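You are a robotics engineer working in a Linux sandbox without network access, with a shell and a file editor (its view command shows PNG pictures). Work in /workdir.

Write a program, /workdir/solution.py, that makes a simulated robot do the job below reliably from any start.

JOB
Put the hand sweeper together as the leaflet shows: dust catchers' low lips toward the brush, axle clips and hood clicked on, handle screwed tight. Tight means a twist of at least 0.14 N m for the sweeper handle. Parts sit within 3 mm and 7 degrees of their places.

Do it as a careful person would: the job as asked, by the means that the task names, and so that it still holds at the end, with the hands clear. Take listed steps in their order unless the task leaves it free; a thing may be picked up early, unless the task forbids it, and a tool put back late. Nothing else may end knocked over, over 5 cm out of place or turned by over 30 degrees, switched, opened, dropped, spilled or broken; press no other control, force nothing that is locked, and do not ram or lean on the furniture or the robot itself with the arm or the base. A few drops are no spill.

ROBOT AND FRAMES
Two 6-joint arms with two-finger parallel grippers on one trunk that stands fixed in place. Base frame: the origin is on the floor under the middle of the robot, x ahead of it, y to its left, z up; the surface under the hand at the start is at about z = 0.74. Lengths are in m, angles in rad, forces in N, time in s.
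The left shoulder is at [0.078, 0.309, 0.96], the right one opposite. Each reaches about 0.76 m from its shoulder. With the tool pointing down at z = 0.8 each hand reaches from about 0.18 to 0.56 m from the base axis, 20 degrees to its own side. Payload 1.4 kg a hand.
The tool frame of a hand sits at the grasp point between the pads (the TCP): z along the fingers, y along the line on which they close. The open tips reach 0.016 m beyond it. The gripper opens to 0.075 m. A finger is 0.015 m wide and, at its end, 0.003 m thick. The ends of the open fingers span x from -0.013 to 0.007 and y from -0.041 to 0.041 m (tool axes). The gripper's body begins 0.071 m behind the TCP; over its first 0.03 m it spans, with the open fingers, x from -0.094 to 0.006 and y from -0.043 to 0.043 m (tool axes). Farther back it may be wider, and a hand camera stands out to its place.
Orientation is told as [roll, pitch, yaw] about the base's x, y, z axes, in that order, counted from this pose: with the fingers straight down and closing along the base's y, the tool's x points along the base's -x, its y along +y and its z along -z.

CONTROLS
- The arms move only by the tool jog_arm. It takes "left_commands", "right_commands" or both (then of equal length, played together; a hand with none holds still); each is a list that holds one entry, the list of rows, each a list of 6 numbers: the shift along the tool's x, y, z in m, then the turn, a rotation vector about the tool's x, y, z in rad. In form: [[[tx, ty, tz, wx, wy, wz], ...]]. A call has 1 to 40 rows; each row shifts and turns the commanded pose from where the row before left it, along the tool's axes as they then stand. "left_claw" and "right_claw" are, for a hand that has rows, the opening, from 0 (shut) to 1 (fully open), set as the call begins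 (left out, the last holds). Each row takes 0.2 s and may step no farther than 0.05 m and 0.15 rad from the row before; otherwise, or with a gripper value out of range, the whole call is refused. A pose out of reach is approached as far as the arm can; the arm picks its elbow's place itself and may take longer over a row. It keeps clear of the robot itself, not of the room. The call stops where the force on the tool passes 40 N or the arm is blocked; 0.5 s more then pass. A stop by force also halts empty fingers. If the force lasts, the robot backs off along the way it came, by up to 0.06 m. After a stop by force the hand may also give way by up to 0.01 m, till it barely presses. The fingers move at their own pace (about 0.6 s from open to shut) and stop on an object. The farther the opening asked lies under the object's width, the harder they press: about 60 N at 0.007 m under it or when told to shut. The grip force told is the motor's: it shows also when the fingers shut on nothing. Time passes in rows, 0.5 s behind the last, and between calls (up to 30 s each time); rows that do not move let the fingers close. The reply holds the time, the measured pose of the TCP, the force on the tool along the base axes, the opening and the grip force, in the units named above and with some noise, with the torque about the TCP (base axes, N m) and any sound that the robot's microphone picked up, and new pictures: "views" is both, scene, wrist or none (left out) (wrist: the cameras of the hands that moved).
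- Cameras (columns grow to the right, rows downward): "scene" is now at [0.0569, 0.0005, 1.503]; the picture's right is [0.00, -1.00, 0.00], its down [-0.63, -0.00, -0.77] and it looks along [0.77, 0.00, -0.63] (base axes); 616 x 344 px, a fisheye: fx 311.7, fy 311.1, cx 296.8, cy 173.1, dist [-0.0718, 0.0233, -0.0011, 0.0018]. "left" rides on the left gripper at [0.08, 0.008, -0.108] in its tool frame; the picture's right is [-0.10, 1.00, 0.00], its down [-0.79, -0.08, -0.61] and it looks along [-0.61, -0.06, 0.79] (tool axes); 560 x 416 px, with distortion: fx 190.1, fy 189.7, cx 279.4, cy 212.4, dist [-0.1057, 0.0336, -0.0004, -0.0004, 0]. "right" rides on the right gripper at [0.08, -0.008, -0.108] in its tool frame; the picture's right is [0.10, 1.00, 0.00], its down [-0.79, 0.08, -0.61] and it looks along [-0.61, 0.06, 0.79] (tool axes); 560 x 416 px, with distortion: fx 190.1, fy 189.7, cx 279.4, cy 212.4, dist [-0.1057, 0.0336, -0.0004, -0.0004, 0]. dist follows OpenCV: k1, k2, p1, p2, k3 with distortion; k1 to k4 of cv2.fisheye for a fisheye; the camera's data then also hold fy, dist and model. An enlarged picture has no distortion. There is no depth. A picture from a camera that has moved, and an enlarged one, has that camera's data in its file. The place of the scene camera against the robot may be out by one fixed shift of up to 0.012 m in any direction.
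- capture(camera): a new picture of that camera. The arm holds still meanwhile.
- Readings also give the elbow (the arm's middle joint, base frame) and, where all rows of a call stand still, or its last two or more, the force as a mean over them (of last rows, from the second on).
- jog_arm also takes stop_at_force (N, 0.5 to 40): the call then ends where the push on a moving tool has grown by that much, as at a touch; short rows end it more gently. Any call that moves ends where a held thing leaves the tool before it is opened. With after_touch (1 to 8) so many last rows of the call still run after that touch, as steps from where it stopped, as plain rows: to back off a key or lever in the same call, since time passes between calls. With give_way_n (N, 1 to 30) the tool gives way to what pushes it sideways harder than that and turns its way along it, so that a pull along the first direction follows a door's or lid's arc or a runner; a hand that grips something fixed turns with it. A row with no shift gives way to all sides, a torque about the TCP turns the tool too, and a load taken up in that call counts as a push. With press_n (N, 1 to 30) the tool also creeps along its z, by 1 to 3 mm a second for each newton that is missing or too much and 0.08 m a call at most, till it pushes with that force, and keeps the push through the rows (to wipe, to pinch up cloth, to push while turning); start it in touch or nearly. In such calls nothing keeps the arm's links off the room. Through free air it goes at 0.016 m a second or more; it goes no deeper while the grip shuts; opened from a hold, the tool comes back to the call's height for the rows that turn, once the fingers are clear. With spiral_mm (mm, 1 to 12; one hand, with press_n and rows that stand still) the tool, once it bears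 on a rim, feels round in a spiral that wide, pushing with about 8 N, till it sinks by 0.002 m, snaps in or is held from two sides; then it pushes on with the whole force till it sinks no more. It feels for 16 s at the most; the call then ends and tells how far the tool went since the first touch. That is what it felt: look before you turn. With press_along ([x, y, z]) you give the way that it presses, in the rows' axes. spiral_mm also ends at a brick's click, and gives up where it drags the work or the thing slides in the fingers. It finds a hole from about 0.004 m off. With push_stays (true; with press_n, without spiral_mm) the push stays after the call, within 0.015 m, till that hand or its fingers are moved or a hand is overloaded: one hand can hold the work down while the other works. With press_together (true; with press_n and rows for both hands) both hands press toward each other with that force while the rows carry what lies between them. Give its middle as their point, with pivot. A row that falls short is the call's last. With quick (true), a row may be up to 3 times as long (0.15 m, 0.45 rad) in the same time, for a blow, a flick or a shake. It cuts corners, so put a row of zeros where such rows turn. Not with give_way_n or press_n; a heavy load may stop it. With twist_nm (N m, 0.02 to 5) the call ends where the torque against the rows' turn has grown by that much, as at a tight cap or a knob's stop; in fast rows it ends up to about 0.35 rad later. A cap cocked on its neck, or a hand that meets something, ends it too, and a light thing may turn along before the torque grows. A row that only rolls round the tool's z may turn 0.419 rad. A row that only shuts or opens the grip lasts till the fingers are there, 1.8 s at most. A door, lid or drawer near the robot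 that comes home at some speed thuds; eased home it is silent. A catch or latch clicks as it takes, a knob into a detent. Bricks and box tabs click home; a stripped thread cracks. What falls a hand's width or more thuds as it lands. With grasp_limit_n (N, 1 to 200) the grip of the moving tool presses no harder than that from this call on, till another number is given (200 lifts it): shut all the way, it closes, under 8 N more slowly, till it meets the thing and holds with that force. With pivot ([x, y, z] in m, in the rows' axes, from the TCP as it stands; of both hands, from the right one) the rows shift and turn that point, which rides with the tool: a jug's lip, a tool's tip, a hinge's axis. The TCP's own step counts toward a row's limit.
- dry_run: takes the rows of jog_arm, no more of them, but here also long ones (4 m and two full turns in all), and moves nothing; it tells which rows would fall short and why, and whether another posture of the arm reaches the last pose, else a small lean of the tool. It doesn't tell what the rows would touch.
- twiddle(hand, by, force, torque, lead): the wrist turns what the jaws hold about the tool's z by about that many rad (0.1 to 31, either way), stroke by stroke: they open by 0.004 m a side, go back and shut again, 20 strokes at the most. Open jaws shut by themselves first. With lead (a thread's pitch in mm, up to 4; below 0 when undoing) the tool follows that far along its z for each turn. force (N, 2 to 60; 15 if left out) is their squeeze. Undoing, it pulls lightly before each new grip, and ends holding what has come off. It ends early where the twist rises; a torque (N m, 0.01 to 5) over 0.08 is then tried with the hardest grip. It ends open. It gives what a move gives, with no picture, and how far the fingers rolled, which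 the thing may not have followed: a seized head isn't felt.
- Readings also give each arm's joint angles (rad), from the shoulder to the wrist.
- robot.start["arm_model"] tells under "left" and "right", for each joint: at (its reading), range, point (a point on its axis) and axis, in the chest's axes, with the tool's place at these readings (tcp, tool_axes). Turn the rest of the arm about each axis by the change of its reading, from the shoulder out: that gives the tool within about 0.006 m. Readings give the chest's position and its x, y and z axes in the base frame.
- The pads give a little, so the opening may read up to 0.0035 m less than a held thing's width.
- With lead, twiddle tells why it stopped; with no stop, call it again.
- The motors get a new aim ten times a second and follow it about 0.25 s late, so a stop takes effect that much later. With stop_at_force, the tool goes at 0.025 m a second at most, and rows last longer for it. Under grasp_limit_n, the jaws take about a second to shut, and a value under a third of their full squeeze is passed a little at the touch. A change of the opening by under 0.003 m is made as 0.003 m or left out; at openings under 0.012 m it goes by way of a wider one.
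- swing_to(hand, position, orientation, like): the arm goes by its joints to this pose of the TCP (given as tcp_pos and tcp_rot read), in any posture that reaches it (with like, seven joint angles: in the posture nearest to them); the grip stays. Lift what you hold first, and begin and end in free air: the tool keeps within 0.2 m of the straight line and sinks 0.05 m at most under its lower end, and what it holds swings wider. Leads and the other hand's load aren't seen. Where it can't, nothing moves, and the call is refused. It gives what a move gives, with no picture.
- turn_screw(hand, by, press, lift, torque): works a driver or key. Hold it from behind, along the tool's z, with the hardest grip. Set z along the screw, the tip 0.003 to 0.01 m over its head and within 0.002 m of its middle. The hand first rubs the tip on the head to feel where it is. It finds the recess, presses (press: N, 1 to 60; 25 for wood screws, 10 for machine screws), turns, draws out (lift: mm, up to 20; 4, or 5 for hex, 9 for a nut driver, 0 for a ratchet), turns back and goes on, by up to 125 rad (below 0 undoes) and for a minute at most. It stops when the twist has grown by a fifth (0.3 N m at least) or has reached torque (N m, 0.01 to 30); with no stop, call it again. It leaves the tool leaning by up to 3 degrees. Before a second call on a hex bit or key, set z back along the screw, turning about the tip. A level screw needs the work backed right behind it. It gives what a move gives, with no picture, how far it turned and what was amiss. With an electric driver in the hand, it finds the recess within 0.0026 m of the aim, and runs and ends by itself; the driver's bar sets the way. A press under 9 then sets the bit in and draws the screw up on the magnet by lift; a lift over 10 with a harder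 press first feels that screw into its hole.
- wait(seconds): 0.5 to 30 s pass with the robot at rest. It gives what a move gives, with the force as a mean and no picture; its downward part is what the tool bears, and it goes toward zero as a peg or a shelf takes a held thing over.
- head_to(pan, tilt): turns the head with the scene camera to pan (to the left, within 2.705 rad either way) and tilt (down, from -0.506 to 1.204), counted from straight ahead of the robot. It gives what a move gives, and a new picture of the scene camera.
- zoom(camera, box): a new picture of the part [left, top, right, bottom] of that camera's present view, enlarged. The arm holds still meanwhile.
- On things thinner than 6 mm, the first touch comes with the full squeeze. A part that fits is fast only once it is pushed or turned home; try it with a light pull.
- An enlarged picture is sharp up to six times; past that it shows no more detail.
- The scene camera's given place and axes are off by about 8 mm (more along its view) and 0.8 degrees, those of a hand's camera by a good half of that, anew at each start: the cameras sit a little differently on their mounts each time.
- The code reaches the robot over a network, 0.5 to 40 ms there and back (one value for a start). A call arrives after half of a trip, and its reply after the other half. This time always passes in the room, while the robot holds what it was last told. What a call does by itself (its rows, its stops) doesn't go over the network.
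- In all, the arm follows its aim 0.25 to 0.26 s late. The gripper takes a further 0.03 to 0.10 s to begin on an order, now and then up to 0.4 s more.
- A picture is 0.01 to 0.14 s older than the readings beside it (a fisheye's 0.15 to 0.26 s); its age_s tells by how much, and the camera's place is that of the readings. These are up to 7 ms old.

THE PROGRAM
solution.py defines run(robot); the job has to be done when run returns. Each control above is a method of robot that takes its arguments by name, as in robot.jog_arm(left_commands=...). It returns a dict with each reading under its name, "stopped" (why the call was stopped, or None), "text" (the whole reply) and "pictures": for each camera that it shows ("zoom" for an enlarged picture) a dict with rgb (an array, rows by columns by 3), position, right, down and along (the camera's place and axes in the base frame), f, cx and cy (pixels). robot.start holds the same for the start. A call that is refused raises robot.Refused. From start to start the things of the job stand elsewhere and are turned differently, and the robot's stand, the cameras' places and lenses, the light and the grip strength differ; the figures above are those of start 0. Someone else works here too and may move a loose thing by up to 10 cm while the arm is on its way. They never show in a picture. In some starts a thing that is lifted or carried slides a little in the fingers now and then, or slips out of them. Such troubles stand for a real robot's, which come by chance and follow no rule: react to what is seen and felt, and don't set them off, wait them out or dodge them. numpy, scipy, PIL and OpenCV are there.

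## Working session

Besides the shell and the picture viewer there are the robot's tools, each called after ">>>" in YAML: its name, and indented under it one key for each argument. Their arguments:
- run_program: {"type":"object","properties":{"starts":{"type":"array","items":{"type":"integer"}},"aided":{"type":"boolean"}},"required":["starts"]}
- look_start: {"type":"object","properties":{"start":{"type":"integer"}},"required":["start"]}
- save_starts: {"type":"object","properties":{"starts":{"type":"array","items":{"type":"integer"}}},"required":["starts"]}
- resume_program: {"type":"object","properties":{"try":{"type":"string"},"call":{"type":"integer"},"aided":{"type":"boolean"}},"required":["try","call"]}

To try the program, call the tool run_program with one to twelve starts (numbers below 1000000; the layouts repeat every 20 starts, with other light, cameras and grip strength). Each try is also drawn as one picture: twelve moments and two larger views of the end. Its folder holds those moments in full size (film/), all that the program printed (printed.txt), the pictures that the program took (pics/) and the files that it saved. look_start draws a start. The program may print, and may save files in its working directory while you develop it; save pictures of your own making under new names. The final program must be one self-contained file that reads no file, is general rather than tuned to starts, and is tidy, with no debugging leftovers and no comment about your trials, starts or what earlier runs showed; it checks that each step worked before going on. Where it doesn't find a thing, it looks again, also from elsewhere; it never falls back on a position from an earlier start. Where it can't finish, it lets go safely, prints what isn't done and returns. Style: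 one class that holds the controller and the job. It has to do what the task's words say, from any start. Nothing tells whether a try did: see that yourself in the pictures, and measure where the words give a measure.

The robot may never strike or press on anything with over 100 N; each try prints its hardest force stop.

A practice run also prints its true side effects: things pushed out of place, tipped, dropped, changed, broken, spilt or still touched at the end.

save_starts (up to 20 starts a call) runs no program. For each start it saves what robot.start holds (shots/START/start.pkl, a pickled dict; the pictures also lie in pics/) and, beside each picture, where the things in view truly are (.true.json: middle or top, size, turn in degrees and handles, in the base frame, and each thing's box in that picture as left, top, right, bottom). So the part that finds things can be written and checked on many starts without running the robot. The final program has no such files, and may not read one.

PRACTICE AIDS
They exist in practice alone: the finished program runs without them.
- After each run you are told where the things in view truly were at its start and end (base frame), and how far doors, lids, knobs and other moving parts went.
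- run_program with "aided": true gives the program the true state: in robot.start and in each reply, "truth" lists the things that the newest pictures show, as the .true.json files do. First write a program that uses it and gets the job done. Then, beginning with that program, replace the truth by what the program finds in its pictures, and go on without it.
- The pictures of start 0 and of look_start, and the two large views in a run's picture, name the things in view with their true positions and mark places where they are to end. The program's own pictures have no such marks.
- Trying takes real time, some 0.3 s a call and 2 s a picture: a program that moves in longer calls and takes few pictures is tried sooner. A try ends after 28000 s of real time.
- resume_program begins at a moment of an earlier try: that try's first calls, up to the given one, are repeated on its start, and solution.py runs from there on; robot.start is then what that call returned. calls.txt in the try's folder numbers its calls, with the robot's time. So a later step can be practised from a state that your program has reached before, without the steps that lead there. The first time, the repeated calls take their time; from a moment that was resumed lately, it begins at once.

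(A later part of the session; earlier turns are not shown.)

```bash
cd /workdir && sed -n 1,400p src/d_job.py
```

```text
# ---------------------------------------------------------------- the job

WRIST_BOX = (160, 80, 400, 260)
FINGER_BOX = (160, 150, 400, 328)
MEETING = (410, 0, 865)
REST = {'left': (230, 480, 990), 'right': (260, -295, 985)}
TIGHT = 0.14
FREE_TWIST = 0.07
THREAD_PUSH = 2.5
THREAD_SQUEEZE = 22
MOST_SETBACKS = 8
SURROUNDINGS = shape([box((205, 400), (-900, 900), (-40, 400), UNKNOWN),
                      box((-400, 400), (-900, -530), (-40, 900), UNKNOWN)])


class Setback(Exception):
    """A step didn't come out as it should."""


def holds(arm, hold):
    """Whether the fingers are as far apart as on a part in this hold."""
    return max(hold.width - 4.5, 0.3 * hold.width) < arm.opening < hold.width + 1.5


def sits(sort, place, seat):
    """Whether a part in this pose lies in a seat, any way round that looks the same."""
    misses = (gap(seat, upright(sort, place @ twin)) for twin in sort.twins)
    return any(norm(miss[:3]) < 2.7 and norm(miss[3:]) < 6 for miss in misses)


class SweeperJob:
    """Puts the sweeper together, steering each hand by what its own camera sees."""

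    def __init__(self, robot):
        self.robot = robot
        self.board = pose((470, 120, 749))
        self.doubt = np.diag(np.r_[10, 10, 4, 0.3, 0.3, 1, np.tile(np.radians([0.8, 1, 1.5, 2, 2, 2]), 2)] ** 2)
        self.left, self.right = self.arms = [
            SimpleNamespace(side=side, slots=slice(first, first + 6), offsets=np.zeros(6), lead=np.zeros(6),
                            lags=np.array([-FRICTION, FRICTION]), joints=np.zeros(6), load=None, push=0,
                            parked=False, unsure=False, unseen=0)
            for side, first in (('left', 6), ('right', 12))]
        self.read(robot.start)
        for arm in self.arms:
            arm.aim, arm.goal, arm.seen_at = arm.told, arm.joints, arm.joints
            arm.lens = view_of(robot.start['pictures'][arm.side])
            arm.mount = arm.told_mount = inverse(arm.told) @ arm.lens.told
        self.ground = SimpleNamespace(form=board_shape(), pose=pose())
        self.frame = SimpleNamespace(form=frame_shape(), pose=pose(NEST))
        stands = ([(WHEEL, stand) for stand in WHEEL_STANDS] + [(COMB, stand) for stand in COMB_STANDS]
                  + [(ROLLER, ROLLER_STAND), (HANDLE, HANDLE_STAND)])
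        self.parts = [SimpleNamespace(kind=sort, form=sort.form, pose=stand and pose(stand), goal=None,
                                      stands=bool(stand), failed=collections.Counter())
                      for sort, stand in stands + [(sort, None) for sort in (HOOD, CATCHER, CATCHER, CLIP, CLIP)]]

    # ------------------------------------------------------------ moving

    def read(self, reply):
        self.heard = reply.get('heard') or ''
        for arm in self.arms:
            axes = Rotation.from_euler('xyz', reply[arm.side + '_tcp_rot']).as_matrix() @ DOWN
            arm.opening = reply[arm.side + '_gripper_width'] * 1000
            arm.twist = reply[arm.side + '_wrist_torque'][2]
            arm.force = np.array(reply.get(arm.side + '_mean force', reply[arm.side + '_ft_force']))
            self.note_pose(arm, pose(np.array(reply[arm.side + '_tcp_pos']) * 1000, axes))

    def note_pose(self, arm, told):
        swing, arm.told, arm.joints = arm.joints[0], told, joints_of(arm.side, told)[0]
        arm.joints[0] = np.clip(swing, arm.joints[0] - BACKLASH, arm.joints[0] + BACKLASH)
        if arm.load:
            arm.load.pose = self.where(arm) @ arm.grip

    def where(self, arm, joints=None):
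        """The tool's true pose over the board, for joint angles as the motors tell them."""
        return inverse(self.board) @ tool_of(arm.side, (arm.joints if joints is None else joints) + arm.offsets)

    def joints_for(self, arm, tool):
        return joints_of(arm.side, self.board @ tool)[0] - arm.offsets

    def send(self, arm, aims, opening=None, **options):
        """Lead the commanded pose through the joint angles in aims."""
        rows = []
        for joints in aims:
            whole = gap(arm.aim, tool_of(arm.side, np.clip(joints, JOINT_LOW, JOINT_HIGH)))
            count = int(max(norm(whole[:3]) / 48, norm(whole[3:]) / 8.3)) + 1
            for _ in range(count):
                after = turned(shifted(arm.aim, whole[:3] / count), whole[3:] / count)
                step, arm.aim = screw_of(inverse(arm.aim) @ after), after
                rows.append([*step[:3] / 1000, *np.radians(step[3:])])
        if opening is not None:
            options[arm.side + '_claw'] = float(np.clip(opening / 75, 0, 1))
        for first in range(0, len(rows), 40):
            reply = self.robot.jog_arm(**{arm.side + '_commands': [rows[first:first + 40]]}, **options)
            self.read(reply)
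            if reply['stopped']:
                arm.aim, arm.goal, arm.lead = arm.told, arm.joints, np.zeros(6)
                raise Setback(f"the {arm.side} arm stopped: {reply['stopped']}")

    def bearing(self, arm):
        """What the aim needs on top to bear the load's weight and to push down as wanted."""
        point, weight = (arm.grip[:3, 3], arm.load.kind.weight) if arm.load else (PAD, 0)
        return give(arm.side, arm.goal, point, weight - arm.push) if weight or arm.push else 0

    def drive(self, arm, path, pace=1.0, free=True, **options):
        """Ease along a path of joint angles, leading each joint by its friction, which free moves tell."""
        path, arm.parked = np.array([arm.goal] + list(path)), False
        tools = [tool_of(arm.side, joints) for joints in path]
        steps = np.array([gap(a, b) for a, b in zip(tools, tools[1:])])
        lengths = np.maximum(np.linalg.norm(steps[:, :3], axis=1) / 42, np.linalg.norm(steps[:, 3:], axis=1) / 7.5)
        marks = np.r_[0, np.cumsum(lengths + 1e-6)]
        count = int(marks[-1] * 1.57 / pace) + 1
        aims = []
        for mark in marks[-1] * (1 - np.cos(np.pi * np.arange(1, count + 1) / count)) / 2:
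            joints = np.array([np.interp(mark, marks, column) for column in path.T])
            arm.lead = np.clip(arm.lead + 4 * (joints - arm.goal), *arm.lags)
            arm.goal = joints
            aims.append(joints + arm.lead + self.bearing(arm))
        self.send(arm, aims, **options)
        if free:
            steady = (arm.lags == arm.lead) & ((path[-1] - path[max(len(path) - 3, 0)]) * [[-1], [1]] > 0.015)
            arm.lags = arm.lags + 0.25 * steady * np.clip(arm.goal - arm.joints, -0.008, 0.008)

    def line(self, arm, start, end):
        """Joint angles along the straight way between two tool poses."""
        first, last = self.joints_for(arm, start), self.joints_for(arm, end)
        count = int(max(norm(end[:3, 3] - start[:3, 3]) / 15, np.abs(last - first).max() / 0.1)) + 1
        path = []
        for share in np.arange(1, count + 1) / count:
            axes = self.where(arm, first + share * (last - first))[:3, :3]
            path.append(self.joints_for(arm, pose(start[:3, 3] + share * (end[:3, 3] - start[:3, 3]), axes)))
        return path

    def move(self, arm, tool, pace=0.2, **options):
        self.drive(arm, self.line(arm, self.where(arm, arm.goal), tool), pace, **options)

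    def shift(self, arm, way, pace=0.2):
        self.move(arm, shifted(self.where(arm, arm.goal), way), pace, free=False)

    def square_up(self, arm, within):
        """Coax the joints that move the tool sideways through their friction; the wrist's steps are the finest."""
        wanted, table = self.where(arm, arm.goal), self.sensitivity(arm)[:, arm.slots]
        measure = np.array([np.r_[unit(table[:3, 0]), 0, 0, 0], np.r_[0, 0, 0, 1.3 * Z]])
        for _ in range(5):
            reached = np.where(SIDEWAYS, arm.joints, arm.goal)
            miss, error = measure @ gap(self.where(arm, reached), wanted), arm.goal - reached
            if abs(error[0]) < 0.004:
                if np.abs(miss).max() < within:
                    break
                error = np.r_[0, 0, 0, 0, np.linalg.solve(measure @ table[:, 4:], miss)]
            way, lag = np.sign(error), np.where(error > 0, arm.lags[1], arm.lags[0])
            lead = way * np.maximum(way * arm.lead + 0.002, way * lag - 0.001)
            arm.lead = np.where(np.abs(error) > 0.0012, lead, np.where(SIDEWAYS, arm.lags.mean(0), arm.lead))
            arm.goal = reached + error
            self.send(arm, [arm.goal + arm.lead + self.bearing(arm)])
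        arm.goal = np.where(SIDEWAYS, arm.joints, arm.goal)
        arm.lead = np.where(SIDEWAYS, arm.lags.mean(0), arm.lead)

    def lower(self, arm, tool, pace=0.1):
        """Go steadily to a pose straight below (or above), leaving the sideways joints as they are."""
        path = self.line(arm, self.where(arm, arm.goal), tool)
        self.drive(arm, np.where(SIDEWAYS, arm.goal, path), pace, free=False)

    def approach(self, arm, tool, within, pace=0.3):
        self.move(arm, tool, pace)
        self.square_up(arm, within)

    def set_jaws(self, arm, opening, rows=3, **options):
        self.send(arm, [joints_of(arm.side, arm.aim)[0]] * rows, opening, **options)

    def travel(self, arm, tool, **options):
        """Up, across just above whatever is in the way, and down to a tool pose."""
        start = self.where(arm, arm.goal)
        opening = max(arm.opening, options.get('opening', 0))
        wanted = min(22, self.room(arm, start, opening, 25) + 25) if norm(gap(start, tool)[:3]) < 30 else 22
        for height in np.arange(min(start[2, 3], tool[2, 3]), 260, 15):
            a, b = (shifted(end, Z * max(height - end[2, 3], 0)) for end in (start, tool))
            across = self.line(arm, a, b)
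            if all(self.room(arm, self.where(arm, joints), opening, 25) > wanted
                   for joints in [self.joints_for(arm, a)] + across):
                break
        self.drive(arm, self.line(arm, start, a) + across + self.line(arm, b, tool), **options)

    def park(self, arm):
        if not arm.parked:
            self.travel(arm, inverse(self.board) @ pose(REST[arm.side], DOWN))
            arm.parked = True

    def room(self, arm, tool, opening, far=8, alone=False):
        """How near the hand, with its load, would come to the things on the board."""
        centres, radii = hand_balls(round(opening))
        if arm.load:
            centres = np.r_[centres, carry(arm.grip, arm.load.form.dots)]
            radii = np.r_[radii, np.zeros(len(arm.load.form.dots))]
        other = self.other(arm)
        bodies = self.bodies(arm.load, other.load) if alone else self.bodies(arm.load) + [self.hand(other)]
        return clearance(bodies, carry(tool, centres), radii, far)

    def other(self, arm):
        return self.right if arm is self.left else self.left

    # ------------------------------------------------------------ seeing

    def bodies(self, *without):
        return [(thing.form, thing.pose) for thing in [self.ground, self.frame] + self.parts
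                if thing.pose is not None and all(thing is not other for other in without)]

    def hand(self, arm):
        return hand_shape(round(arm.opening, 1)), self.where(arm)

    def hands(self):
        return [self.hand(arm) for arm in self.arms]

    def picture(self, camera, frame=None):
        if frame is None:
            return view_of(self.robot.capture(camera=camera)['pictures'][camera])
        return view_of(self.robot.zoom(camera=camera, box=[float(edge) for edge in frame])['pictures']['zoom'])

    def find_mount(self, arm):
        """Where the hand's camera really sits, from the look of the fingers."""
        self.set_jaws(arm, 70)
        view = self.picture(arm.side, FINGER_BOX)
        view.pose = arm.mount
        fit = wide_fit(view, [(hand_shape(round(arm.opening, 1)), pose())], [], arm.mount, [4, 4, 8, .3, .3, .3])
        arm.mount = inverse(fit.motion) @ arm.mount
        return fit

    def survey(self, first=False):
        """Enlarged views of both halves of the board from the head, with the hands out of the way."""
        for arm in self.arms:
            self.park(arm)
        whole = view_of(self.robot.head_to(pan=0.25, tilt=1.0)['pictures']['scene'])
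        whole.pose, whole.hidden_by = inverse(self.board) @ whole.told, self.hands()
        fit = wide_fit(whole, self.bodies(), [], pose(), [45, 45, 5, .7, .7, 3] if first else [12, 12, 12, .7, .7, 1])
        if fit.share < 0.5:
            raise Setback('the work board is not in sight')
        whole.pose = inverse(fit.motion) @ whole.pose
        if first:
            seen, eye = whole.told @ inverse(whole.pose), whole.told[:3, 3]
            place = eye + (seen[:3, 3] - eye) * (self.board[2, 3] - eye[2]) / (seen[2, 3] - eye[2])
            self.board = pose((place + seen[:3, 3]) / 2 * [1, 1, 0] + self.board[2, 3] * Z, turn(turn_of(seen) * Z))
        views = []
        for middle in pixels_of(whole, [(0, 230, 0), (0, -210, 0)]):
            view = self.picture('scene', np.r_[middle - 92, np.minimum(middle + 92, whole.size)])
            axes = whole.pose[:3, :3] @ whole.told[:3, :3].T @ view.told[:3, :3]
            view.pose, view.hidden_by = pose(whole.pose[:3, 3], axes), self.hands()
            fit = wide_fit(view, self.bodies(), [], pose(), [5, 5, 8, .7, .7, .7])
            view.pose = inverse(fit.motion) @ view.pose
            views.append(view)
        return views

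    def spot_missing(self, views):
        for part in self.parts:
            if part.pose is None:
                fits = [fit for view in views for fit in [spot(view, part.kind, self.bodies())] if fit]
                fit = max(fits, key=lambda fit: fit.worth, default=None)
                if fit and fit.share > 0.5 and fit.count > 25:
                    part.pose = fit.pose

    def sensitivity(self, arm):
        """How the tool's true pose changes with the board's pose and the joints' offsets."""
        tool, table = self.where(arm), np.zeros((6, 18))
        table[:, :6] = np.transpose([gap(tool, screw(nudge) @ tool) for nudge in np.eye(6) * 1e-3]) * 1e3
        table[:, arm.slots] = np.transpose([gap(tool, self.where(arm, arm.joints + nudge))
                                            for nudge in np.eye(6) * 1e-5]) * 1e5
        return table

    def framing(self, arm, part):
        """The part of a hand camera's picture that holds the fingertips, their surroundings and a part."""
        local = carry(inverse(self.where(arm) @ arm.mount) @ part.pose, part.form.dots)
        pixels = to_pixels(arm.lens, local[local[:, 2] > 0.4 * np.linalg.norm(local, axis=1)])
        pixels = np.r_[pixels - 25, pixels + 25, np.reshape(WRIST_BOX, (2, 2))].clip(0, arm.lens.size)
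        return np.r_[pixels.min(0), pixels.max(0)]

    def look(self, arm, part=None):
        """A picture from a hand's camera. The board in it tells where the hand truly is (a Kalman step)."""
        view = self.picture(arm.side, part and self.framing(arm, part))
        self.note_pose(arm, view.told @ inverse(arm.told_mount))
        drift = np.zeros(18)
        drift[:3] = 0.4
        drift[arm.slots] = np.minimum(0.002 + 0.01 * np.abs(arm.joints - arm.seen_at).max(), 0.007)
        self.doubt, arm.seen_at = self.doubt + np.diag(drift ** 2), arm.joints
        table, tool = self.sensitivity(arm), self.where(arm)
        expected = table @ self.doubt @ table.T
        view.pose, view.hidden_by = tool @ arm.mount, self.hands()
        marks = [self.ground, self.frame] + [part for part in self.parts if part.kind is HOOD and part.goal is not None]
        for widen in (1.2, 3):
            fit = wide_fit(view, [(mark.form, mark.pose) for mark in marks], self.bodies(*marks), pose(tool[:3, 3]),
                           widen * np.sqrt(np.diag(expected)))
            if fit.share > 0.6:
                break
        view.sure = fit.share > 0.5 and fit.count > 40
        if view.sure:
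            noise = fit.doubt + np.diag([0.1, 0.1, 0.1, 0.05, 0.05, 0.05]) ** 2
            gain, so_far = self.doubt @ table.T @ np.linalg.inv(expected + noise), np.zeros(18)
            for _ in range(3):
                step = gain @ (gap(self.where(arm), inverse(fit.motion) @ tool) + table @ so_far) - so_far
                self.board, so_far = self.board @ inverse(screw(step[:6])), so_far + step
                for each in self.arms:
                    each.offsets = each.offsets + step[each.slots]
            self.doubt = self.doubt - gain @ table @ self.doubt
            for each in self.arms:
                self.note_pose(each, each.told)
            view.pose, view.hidden_by = self.where(arm) @ arm.mount, self.hands()
        return view

    def refit(self, view, part, shift, tilt):
        """Measure a part's pose anew. Tells whether it was seen."""
        shift, tilt = ((1.2, 1, 0.2), 0.2) if part.stands else (shift, tilt)
        fit = fit_part(view, part.kind, part.pose, self.bodies(part), shift, tilt)
        seen = fit.share > 0.52 and fit.count > 20
        if seen:
            part.pose = fit.pose
        return seen

    def find_again(self, view, part):
        """Measure a loose part whose pose is only roughly known, or find where it has gone to."""
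        if part.stands and self.refit(view, part, 0, 0):
            return
        sort, bodies, part.stands = part.kind, self.bodies(part), False
        fits = [fit_loose(view, sort, part.pose, bodies, 4)]
        if fits[0].share < 0.75 or fits[0].count < 30:
            fits += filter(None, [spot(view, sort, bodies)])
        best = max(fits, key=lambda fit: fit.worth)
        twins = sorted([best.pose, best.pose @ HALF_TURN], key=lambda twin: norm(gap(part.pose, twin)[3:]))
        twins = twins if sort is CATCHER else twins[:1]
        best = max((fit_loose(view, sort, twin, bodies, 2) for twin in twins), key=lambda fit: fit.worth)
        if best.share < 0.55 or best.count < 25:
            part.pose = None
            raise Setback(f'the {sort.name} is not where it was')
        part.pose = best.pose

    def refit_frame(self, view):
        """The frame has a little play in its nest, and takes the fitted parts along."""
        fit = fine_fit([view], [(self.frame.form, self.frame.pose)], self.bodies(self.frame), self.frame.pose,
                       [0.7, 0.7, 0.4, 0.05, 0.05, 0.25], reaches=(4, 2))
        if fit.share > 0.5:
            for thing in [self.frame] + [part for part in self.parts if part.goal is not None]:
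                thing.pose = fit.motion @ thing.pose

    def refit_load(self, view, arm, slack=1.0):
        """Measure how the hand holds its load, which may have slid or swung between the pads."""
        part, pad, best = arm.load, shifted(self.where(arm), self.where(arm)[:3, :3] @ PAD), None
        for wide in (slack, 4):
            spread = np.minimum(wide * np.array([1.5, 0.6, 1.5, 1, 3, 1]), [9, 1, 9, 1.5, 20, 1.5])
            fit = wide_fit(view, [(part.form, part.pose)], self.bodies(part), pad, spread)
            if not best or fit.share > best.share + 0.08:
                best = fit
            if best.share > 0.62:
                break
        seen = best.share > 0.38 and best.count > 15
        if seen:
            part.pose = upright(part.kind, best.motion @ part.pose, part.pose[:3, 2])
            arm.grip = inverse(self.where(arm)) @ part.pose
        return seen

    # ------------------------------------------------------------ planning

    def strain(self, arm, tool):
        """How near a tool pose lies to the end of the arm's range: 0 well within, over 5 beyond it."""
        joints, stretch = joints_of(arm.side, self.board @ tool)
        spare = np.minimum(joints - arm.offsets - JOINT_LOW, JOINT_HIGH - joints + arm.offsets)
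        spare[2] = 1 if stretch > 200 else 0
        return max((stretch - 470) / 6, (0.25 - spare.min()) * 28, 0)

    def ways(self, part, place, pairs):
        """Those (arm, hold) pairs with which a part can be taken from or put at a pose, each with its cost."""
        found, bodies = [], self.bodies(part) + [(SURROUNDINGS, pose())]
        for arm, hold in pairs:
            tool, lenient = place @ hold.tool, 1.5 * (arm.load is part)
            strain = max(self.strain(arm, shifted(tool, up * Z)) for up in (0, 30))
            if strain < 5 + lenient and (place[:3, :3] @ hold.way)[2] < -0.4:
                centres, radii = hand_balls(round(hold.width + JAW_PLAY))
                room = clearance(bodies, carry(tool, centres[~TIPS]), radii[~TIPS], 8)
                tips = clearance(bodies, carry(tool, centres[TIPS]) + 3 * Z, radii[TIPS], 8)
                if room > 1.5 - lenient and tips > 1.8 - lenient:
                    cost = hold.cost + strain + max(6 - room, 0) + 2 * max(3.5 - tips, 0) + part.failed[id(hold)]
                    found.append(SimpleNamespace(arm=arm, hold=hold, place=place, cost=cost))
        return found

    def meeting(self, part, giver, taker):
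        """The cost and the pose in the air at which a part can go from one hand to the other, or None."""
        centres, radii = hand_balls(round(taker.hold.width + JAW_PLAY))
        hand = hand_shape(round(giver.hold.width + JAW_PLAY)), giver.hold.tool
        if clearance([hand], carry(taker.hold.tool, centres), radii) < 9:
            return None
        left, right = (way.hold.tool[:3, 2] for way in sorted((giver, taker), key=lambda way: way.arm.side))
        across, up = unit(right - left), -unit(right + left)
        axes, choices = np.array([np.cross(across, up), across, up]), []
        for pitch, yaw, roll in itertools.product((-40, -20, 0), (-25, 0, 25), (-15, 0, 15)):
            place = inverse(self.board) @ pose(MEETING, turn(yaw * Z) @ turn(pitch * Y) @ turn(roll * X) @ axes)
            strain = sum(self.strain(way.arm, shifted(place @ way.hold.tool, -back * place[:3, :3] @ way.hold.way))
                         for way in (giver, taker) for back in (0, 50))
            choices.append((strain + (abs(pitch + 20) + abs(yaw) + abs(roll)) / 40, place))
        for cost, place in sorted(choices, key=lambda choice: choice[0])[:4]:
            if cost < 6 and all(self.room(way.arm, place @ way.hold.tool, 60, 20, alone=True) > 15
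                                for way in (giver, taker)):
                return cost, place
        return None

    def route(self, part, starts, ends):
```

```bash
cd /workdir && sed -n 401,800p src/d_job.py
```

```text
        """The cheapest way from one of starts to one of ends, by one hand or from hand to hand, or None."""
        routes = [SimpleNamespace(cost=start.cost + end.cost, first=start, then='put', place=end.place)
                  for start in starts for end in ends if start.arm is end.arm and start.hold is end.hold]
        pairs = sorted(((start.cost + end.cost + 8, start, end) for start in starts for end in ends
                        if start.arm is not end.arm), key=lambda pair: pair[0])
        for cost, start, end in pairs[:60]:
            if any(route.cost < cost for route in routes):
                break
            met = self.meeting(part, start, end)
            if met:
                routes.append(SimpleNamespace(cost=cost + met[0], first=start, then='pass', place=met[1], taker=end))
        return min(routes, key=lambda route: route.cost, default=None)

    def free_places(self, part, lies):
        """Poses in which a part can be laid on the bare board, the nearest first."""
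        found = []
        for lie in lies:
            for yaw in range(0, 360, 30):
                for x, y in itertools.product(range(-120, 121, 40), range(-360, 361, 36)):
                    place = shifted(turned(lie, yaw * Z), (x, y, 0))
                    found.append((norm(place[:2, 3] - part.pose[:2, 3]) + 2 * abs(x + 60), yaw, place))
        bodies, used = self.bodies(part), collections.Counter()
        for _, yaw, place in sorted(found, key=lambda item: item[0]):
            feet = carry(place, part.form.dots) * [1, 1, 0] + 12 * Z
            slot = yaw, round(place[2, 1]), round(place[1, 3] / 150)
            if (not used[slot] and (np.abs(feet[:, :2]) < (158, 400)).all()
                    and clearance(bodies, feet, np.full(len(feet), 10.0), 1) > 0):
                used[slot] += 1
                yield place

    def plan(self, part, goal):
        """The cheapest route of a part to its goal, if need be with a stop on the board."""
        sort = part.kind
        pairs = [(arm, hold) for arm in self.arms for hold in sort.holds]
        held = [(arm, SimpleNamespace(**{**vars(arm.hold), 'tool': inverse(arm.grip)}))
                for arm in self.arms if arm.load is part]
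        starts = [SimpleNamespace(arm=arm, hold=hold, cost=0) for arm, hold in held] or [
            way for twin in (sort.twins if sort.spin == 2 else [pose()])
            for way in self.ways(part, part.pose @ twin, pairs)]
        place = shifted(self.frame.pose @ goal, sort.drop * Z)
        ends = [end for twin in sort.twins
                for end in self.ways(part, place @ twin, [pair for pair in pairs + held if pair[1].final])]
        routes = list(filter(None, [self.route(part, starts, ends)]))
        if starts and not (routes and routes[0].cost < 25):
            for place in itertools.islice(self.free_places(part, sort.flat), 80):
                lay = min(((start.cost + way.cost, start) for start in starts
                           for way in self.ways(part, place, [(start.arm, start.hold)])),
                          key=lambda pair: pair[0], default=None)
                onward = lay and self.route(part, self.ways(part, place, pairs), ends)
                if onward:
                    routes.append(SimpleNamespace(cost=lay[0] + onward.cost + 10, first=lay[1], then='lay', place=place))
                if len(routes) > 8:
                    break
        return min(routes, key=lambda route: route.cost, default=None)

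    # ------------------------------------------------------------ handling

    def pick(self, arm, part, hold):
        """Close in on a part by sight, grip it and lift it."""
        self.park(self.other(arm))
        opening, planned = hold.width + JAW_PLAY, part.pose
        tool, table = part.pose @ hold.tool, self.sensitivity(arm)[:3]
        wary = 3 * math.sqrt(np.trace(table @ self.doubt @ table.T))
        above = shifted(tool, -20 * part.pose[:3, :3] @ hold.way + 25 * Z)
        while self.room(arm, above, opening, 60, alone=True) < min(wary + 12, 45) and above[2, 3] < 200:
            above = shifted(above, 10 * Z)
        self.travel(arm, above, opening=opening)
        if wary > 25:
            self.look(arm)
        self.find_again(self.look(arm, part), part)
        part.pose = upright(part.kind, part.pose)
        moved_by = gap(planned, part.pose)
        if norm(moved_by[:3]) > 15 or norm(moved_by[3:]) > 12:
            raise Setback(f'the {part.kind.name} lies otherwise than it seemed')
        for _ in range(3):
            back = -24 * part.pose[:3, :3] @ hold.way
            self.move(arm, shifted(part.pose @ hold.tool, back), 0.5)
            view = self.look(arm, part)
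            if not self.refit(view, part, 2, 2):
                self.find_again(view, part)
            part.pose = upright(part.kind, part.pose)
            if norm(gap(self.where(arm), shifted(part.pose @ hold.tool, back))[:3]) < 4:
                break
        self.move(arm, part.pose @ hold.tool, 0.15, free=False)
        part.failed[id(hold)] += 2
        if gap(self.where(arm), part.pose @ hold.tool)[2] < -3:
            self.shift(arm, back)
            raise Setback(f'the fingers do not get down to the {part.kind.name}')
        self.grip(arm, part, hold, part.pose)
        self.shift(arm, 30 * Z)
        self.check_load(arm, self.look(arm, part), 2)

    def grip(self, arm, part, hold, place):
        """Shut the fingers on a part. They centre it and square it to themselves."""
        grip = inverse(self.where(arm)) @ place
        self.set_jaws(arm, 0, grasp_limit_n=200)
        if not holds(arm, hold):
            self.set_jaws(arm, hold.width + JAW_PLAY)
            self.shift(arm, -35 * place[:3, :3] @ hold.way)
            raise Setback(f'the fingers missed the {part.kind.name}')
        closing, pad = grip[:3, :3] @ hold.tool[:3, 1], carry(grip @ hold.tool, PAD)
        arm.grip = shifted(turned(grip, np.degrees(np.cross(closing, Y)), pad), -pad[1] * Y)
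        arm.load, arm.hold, arm.unseen, part.goal, part.stands = part, hold, 0, None, False
        self.note_pose(arm, arm.told)

    def check_load(self, arm, view, slack=1.0):
        """See and feel that the load is still there."""
        arm.unseen = 0 if holds(arm, arm.hold) and self.refit_load(view, arm, slack) else arm.unseen + 1
        if not holds(arm, arm.hold) or arm.unseen > 2:
            arm.unsure = True
            raise Setback(f'the {arm.load.kind.name} is not in the fingers as it was')

    def let_go(self, arm, play=9):
        """Take the strain off the joints, then open the fingers."""
        arm.load, arm.push, arm.goal, arm.lead = None, 0, arm.joints, np.zeros(6)
        self.send(arm, [joints_of(arm.side, arm.told)[0]])
        self.set_jaws(arm, max(arm.hold.width + play, 13), 2)

    def hand_over(self, giver, place, taker, hold):
        """Hold the load up for the other hand, which closes in on it by sight."""
        part = giver.load
        self.travel(giver, place @ inverse(giver.grip), pace=0.7)
        self.check_load(giver, self.look(giver, part))
        self.travel(taker, shifted(part.pose @ hold.tool, -75 * part.pose[:3, :3] @ hold.way),
                    opening=hold.width + JAW_PLAY)
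        error = np.eye(4)
        for spread, back in ((5, 26), (2, 22), (1.5, 0)):
            view = self.look(taker, part)
            fit = fit_part(view, part.kind, error @ part.pose, self.bodies(part), spread, spread)
            if fit.share < 0.5:
                raise Setback(f'the {taker.side} hand does not see the {part.kind.name}')
            error = fit.pose @ inverse(part.pose)
            self.move(taker, shifted(fit.pose @ hold.tool, -back * fit.pose[:3, :3] @ hold.way), 0.4 if back else 0.15)
        self.grip(taker, part, hold, fit.pose)
        self.let_go(giver, JAW_PLAY)
        self.shift(giver, -60 * part.pose[:3, :3] @ giver.hold.way, 0.4)
        self.park(giver)
        self.check_load(taker, self.look(taker, part), 2)

    def lay_down(self, arm, place):
        part = arm.load
        self.travel(arm, shifted(place, 25 * Z) @ inverse(arm.grip), pace=0.7)
        self.check_load(arm, self.look(arm, part))
        self.move(arm, shifted(place, -Z) @ inverse(arm.grip), 0.15, free=False)
        self.let_go(arm)
        part.pose = place
        self.shift(arm, 35 * Z)

    def line_up(self, arm, goal, height):
        """Hold the load over a pose in the frame, by sight."""
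        for _ in range(4):
            self.approach(arm, shifted(self.frame.pose @ goal, height * Z) @ inverse(arm.grip), 0.4)
            thought = arm.load.pose
            view = self.look(arm, arm.load)
            self.refit_frame(view)
            self.check_load(arm, view, 0.5)
            if norm(gap(thought, arm.load.pose)[:2]) < 1:
                break
        self.approach(arm, shifted(self.frame.pose @ goal, (height - 1) * Z) @ inverse(arm.grip), 0.4)

    def jiggle(self, arm):
        middle, path = self.where(arm, arm.goal), []
        for way in (Y, -Y, X, -X):
            path += [self.joints_for(arm, shifted(middle, 2 * way)), arm.goal]
        self.drive(arm, path, 0.06, free=False)

    def sink(self, arm, place):
        """Lower the load into the frame in stages, jiggling it where it catches. Tells whether it got there."""
        sort = arm.load.kind
        self.lower(arm, shifted(place, (sort.entry - 1) * Z) @ inverse(arm.grip))
        place = shifted(place, np.clip(place[:3, 3] - arm.load.pose[:3, 3], -1.5, 1.5) * [0.8, 0.8, 0])
        for height in [*np.arange(sort.entry - 8, sort.drop + 2, -11), sort.drop - 3]:
            self.lower(arm, shifted(place, height * Z) @ inverse(arm.grip))
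            if sort is HANDLE:
                arm.push = THREAD_PUSH
                self.drive(arm, [arm.goal], free=False)
            deep_enough = place[2, 3] + max(height + 3.5, sort.drop + 2.5)
            if arm.load.pose[2, 3] > deep_enough:
                self.jiggle(arm)
                if arm.load.pose[2, 3] > deep_enough:
                    return False
        return holds(arm, arm.hold)

    def press(self, arm):
        """Push the load straight down, harder and harder, till it clicks. Tells whether it did."""
        start, per_newton = arm.joints, give(arm.side, arm.joints, arm.grip[:3, 3], -1)
        push, clicked = 8.0, False
        while not clicked and push < 55 and norm(arm.force) < 37:
            push += min(6, 38.5 - norm(arm.force))
            self.send(arm, [start + push * per_newton] * 2)
            clicked = 'snap' in self.heard or 'click' in self.heard
        self.send(arm, [start + share * push * per_newton for share in (0.6, 0.3, 0.1, 0)])
        arm.goal, arm.lead = start, np.zeros(6)
        return clicked

    def swing(self, arm, tool, yaws, pace):
        """Take the hand round the boss, through a tool pose turned by each of yaws."""
        path = [self.joints_for(arm, turned(tool, yaw * Z, self.frame.pose[:3, 3])) for yaw in yaws]
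        self.drive(arm, path, pace, free=False)

    def put(self, arm, place, goal):
        """Bring the load to its place in the frame, let go, and see that it sits."""
        part, sort = arm.load, arm.load.kind
        seat = inverse(self.frame.pose) @ shifted(place, -sort.drop * Z)
        self.travel(arm, shifted(self.frame.pose @ seat, (sort.entry + 20) * Z) @ inverse(arm.grip), pace=0.7)
        self.check_load(arm, self.look(arm, part))
        for aside in np.array([0 * X, 0 * X, X, -X, Y, -Y]) * 1.3:
            self.line_up(arm, shifted(seat, aside), sort.entry + 10)
            if self.sink(arm, self.frame.pose @ shifted(seat, aside)) and (not sort.clicks or self.press(arm)):
                break
            arm.push = 0
            self.lower(arm, shifted(self.frame.pose @ seat, (sort.entry + 20) * Z) @ inverse(arm.grip), 0.2)
        else:
            arm.unsure = True
            raise Setback(f'the {sort.name} catches on the frame')
        if sort is HANDLE:
            self.swing(arm, self.where(arm, arm.goal), range(-5, -31, -5), 0.5)
        self.let_go(arm)
        part.pose, part.goal = shifted(self.frame.pose @ seat, sort.drop * Z * (sort is HANDLE)), goal
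        self.shift(arm, -45 * self.where(arm)[:3, 2] if sort is HANDLE else 25 * Z)
        self.check_seat(self.look(arm, part), part)

    def check_seat(self, view, part):
        """See that a fitted part sits in its place; if not, it counts as loose again."""
        near, far = (fit_part(view, part.kind, part.pose, self.bodies(part), *spread) for spread in ((0.7, 1), (4, 6)))
        best = far if far.share > near.share + 0.12 else near
        if best.share < 0.3 or not sits(part.kind, best.pose, part.pose):
            seat, goal, part.pose, part.goal = part.pose, part.goal, best.pose, None
            self.find_again(view, part)
            if not sits(part.kind, part.pose, seat):
                raise Setback(f'the {part.kind.name} does not sit in its place')
            part.pose, part.goal = seat, goal

    def advance(self, sort, goal):
        """The next step in taking a part of this kind to a goal in the frame. Tells whether it is there."""
        loose = [arm.load for arm in self.arms if arm.load] or [
            part for part in self.parts if part.kind is sort and part.goal is None and part.pose is not None]
        routes = [(route, part) for part in loose[:2] for route in [self.plan(part, goal)] if route]
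        if not routes:
            for arm in self.arms:
                arm.unsure = bool(arm.load)
            for part in loose:
                part.pose = part.pose if part.stands or any(arm.load is part for arm in self.arms) else None
            raise Setback(f'no {sort.name} is found within reach')
        route, part = min(routes, key=lambda pair: pair[0].cost)
        arm = route.first.arm
        if arm.load is None:
            part.pose = route.first.place
            self.pick(arm, part, route.first.hold)
        elif route.then == 'pass':
            self.hand_over(arm, route.place, route.taker.arm, route.taker.hold)
        elif route.then == 'lay':
            self.lay_down(arm, route.place)
        else:
            self.put(arm, route.place, goal)
        return part.goal is goal

    def widest_stroke(self, part):
        """The arm, the hold and the yaws, clockwise from above, of the widest easy stroke on the standing handle."""
        yaws, choices = np.arange(170, -171, -10), []
        for arm, hold in itertools.product(self.arms, [hold for hold in HANDLE.holds if hold.final]):
            costs = [min([way.cost for way in self.ways(part, shifted(self.frame.pose @ part.goal, 3 * Z)
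                                                        @ pose(axes=turn(yaw * Z)), [(arm, hold)])], default=99)
                     for yaw in yaws]
            choices += [(max(costs[first:first + count]) - 0.8 * count, arm, hold, yaws[first:first + count])
                        for count in range(3, 14) for first in range(len(yaws) - count)]
        cost, *stroke = min(choices, key=lambda choice: choice[0])
        if cost > 50:
            raise Setback('no hand can turn the handle')
        return stroke

    def tighten(self, part):
        """Screw the handle down stroke by stroke, with a grip that slips at a safe twist. Tells whether it is tight."""
        arm, hold, yaws = self.widest_stroke(part)
        arm.hold = hold
        self.park(self.other(arm))
        tool = shifted(self.frame.pose @ part.goal, 3 * Z) @ arm.hold.tool
        first = turned(tool, yaws[0] * Z, self.frame.pose[:3, 3])
        self.travel(arm, shifted(first, -55 * first[:3, 2]), opening=arm.hold.width + JAW_PLAY)
        for back in (25, 0):
            self.look(arm, part)
            self.move(arm, shifted(first, -back * first[:3, 2]), 0.3)
        squeeze, stiff = THREAD_SQUEEZE, 0
        for _ in range(1800 // (yaws[0] - yaws[-1])):
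            self.set_jaws(arm, 0, 1, grasp_limit_n=squeeze)
            if not holds(arm, arm.hold):
                raise Setback('the fingers missed the handle')
            arm.push = THREAD_PUSH
            self.swing(arm, tool, yaws[1:], 0.9)
            twist = arm.twist
            self.let_go(arm, JAW_PLAY)
            seen = self.refit(self.look(arm, part), part, (0.5, 0.5, 2), 0.5)
            height = (inverse(self.frame.pose @ part.goal) @ part.pose)[2, 3]
            stiff = stiff + 1 if twist > TIGHT + FREE_TWIST else 0
            if twist > 2 * TIGHT + FREE_TWIST and (height < 1.2 if seen else stiff > 1):
                self.shift(arm, -55 * self.where(arm)[:3, 2], 0.4)
                return True
            if stiff or seen and height < 0.3:
                squeeze = min(squeeze + 7, THREAD_SQUEEZE + 14)
            self.swing(arm, tool, yaws[-2::-1], 1.2)
        raise Setback('the handle does not come tight')

    def recover(self):
        """Get back to a known state: empty hands clear, a doubtful load put down, and lost parts found."""
        for arm in self.arms:
            arm.push = 0
            if arm.load and (arm.unsure or not holds(arm, arm.hold)):
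                part, arm.unsure = arm.load, False
                if arm.opening > 1:
                    self.set_down(arm)
                arm.load, part.pose = None, None
        for arm in self.arms:
            if not arm.load and not arm.parked:
                self.shift(arm, -40 * self.where(arm)[:3, 2], 0.4)
                self.park(arm)
        if any(part.pose is None for part in self.parts) and not any(arm.load for arm in self.arms):
            self.spot_missing(self.survey())

    def set_down(self, arm):
        """Lower a load onto the bare board, as it would lie or else as it hangs, and let go."""
        part, hold = arm.load, SimpleNamespace(**{**vars(arm.hold), 'tool': inverse(arm.grip)})
        hanging = shifted(pose(axes=part.pose[:3, :3]), -Z * (part.form.dots @ part.pose[2, :3]).min())
        for lies in (part.kind.flat, [hanging]):
            for place in self.free_places(part, lies):
                if self.ways(part, place, [(arm, hold)]):
                    self.travel(arm, shifted(place, 40 * Z) @ hold.tool, pace=0.7)
                    self.move(arm, place @ hold.tool, 0.15, free=False)
                    self.let_go(arm, 20)
                    self.shift(arm, 40 * Z)
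                    return
        raise Setback(f'there is no place to put the {part.kind.name} down')

    def insist(self, step, *details):
        """Repeat a step till it tells that it is done, recovering from setbacks."""
        setbacks, shaken = 0, False
        for _ in range(30):
            try:
                if shaken:
                    self.recover()
                shaken = False
                if step(*details):
                    return
            except Setback:
                setbacks, shaken = setbacks + 1, True
                if setbacks > MOST_SETBACKS:
                    raise
        raise Setback('the steps lead nowhere')

    def get_ready(self):
        self.spot_missing(self.survey(first=True))
        for arm in self.arms:
            self.find_mount(arm)
        return True

    def assemble(self):
        for sort in LEAFLET:
            for goal in sort.goals:
                if not any(part.goal is goal for part in self.parts):
                    self.insist(self.advance, sort, goal)
        self.insist(self.tighten, next(part for part in self.parts if part.kind is HANDLE))

    def run(self):
        try:
            self.insist(self.get_ready)
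            self.assemble()
            print('The sweeper is put together.')
        except (Setback, self.robot.Refused) as trouble:
            left = [part.kind.name for part in self.parts if part.goal is None] or ['tightening the handle']
            print(f"Not done: {', '.join(left)} ({trouble}).")
        for arm in self.arms:
            try:
                if arm.load:
                    self.set_down(arm)
                self.park(arm)
            except (Setback, self.robot.Refused) as trouble:
                print(f'The {arm.side} hand is not clear: {trouble}.')
```

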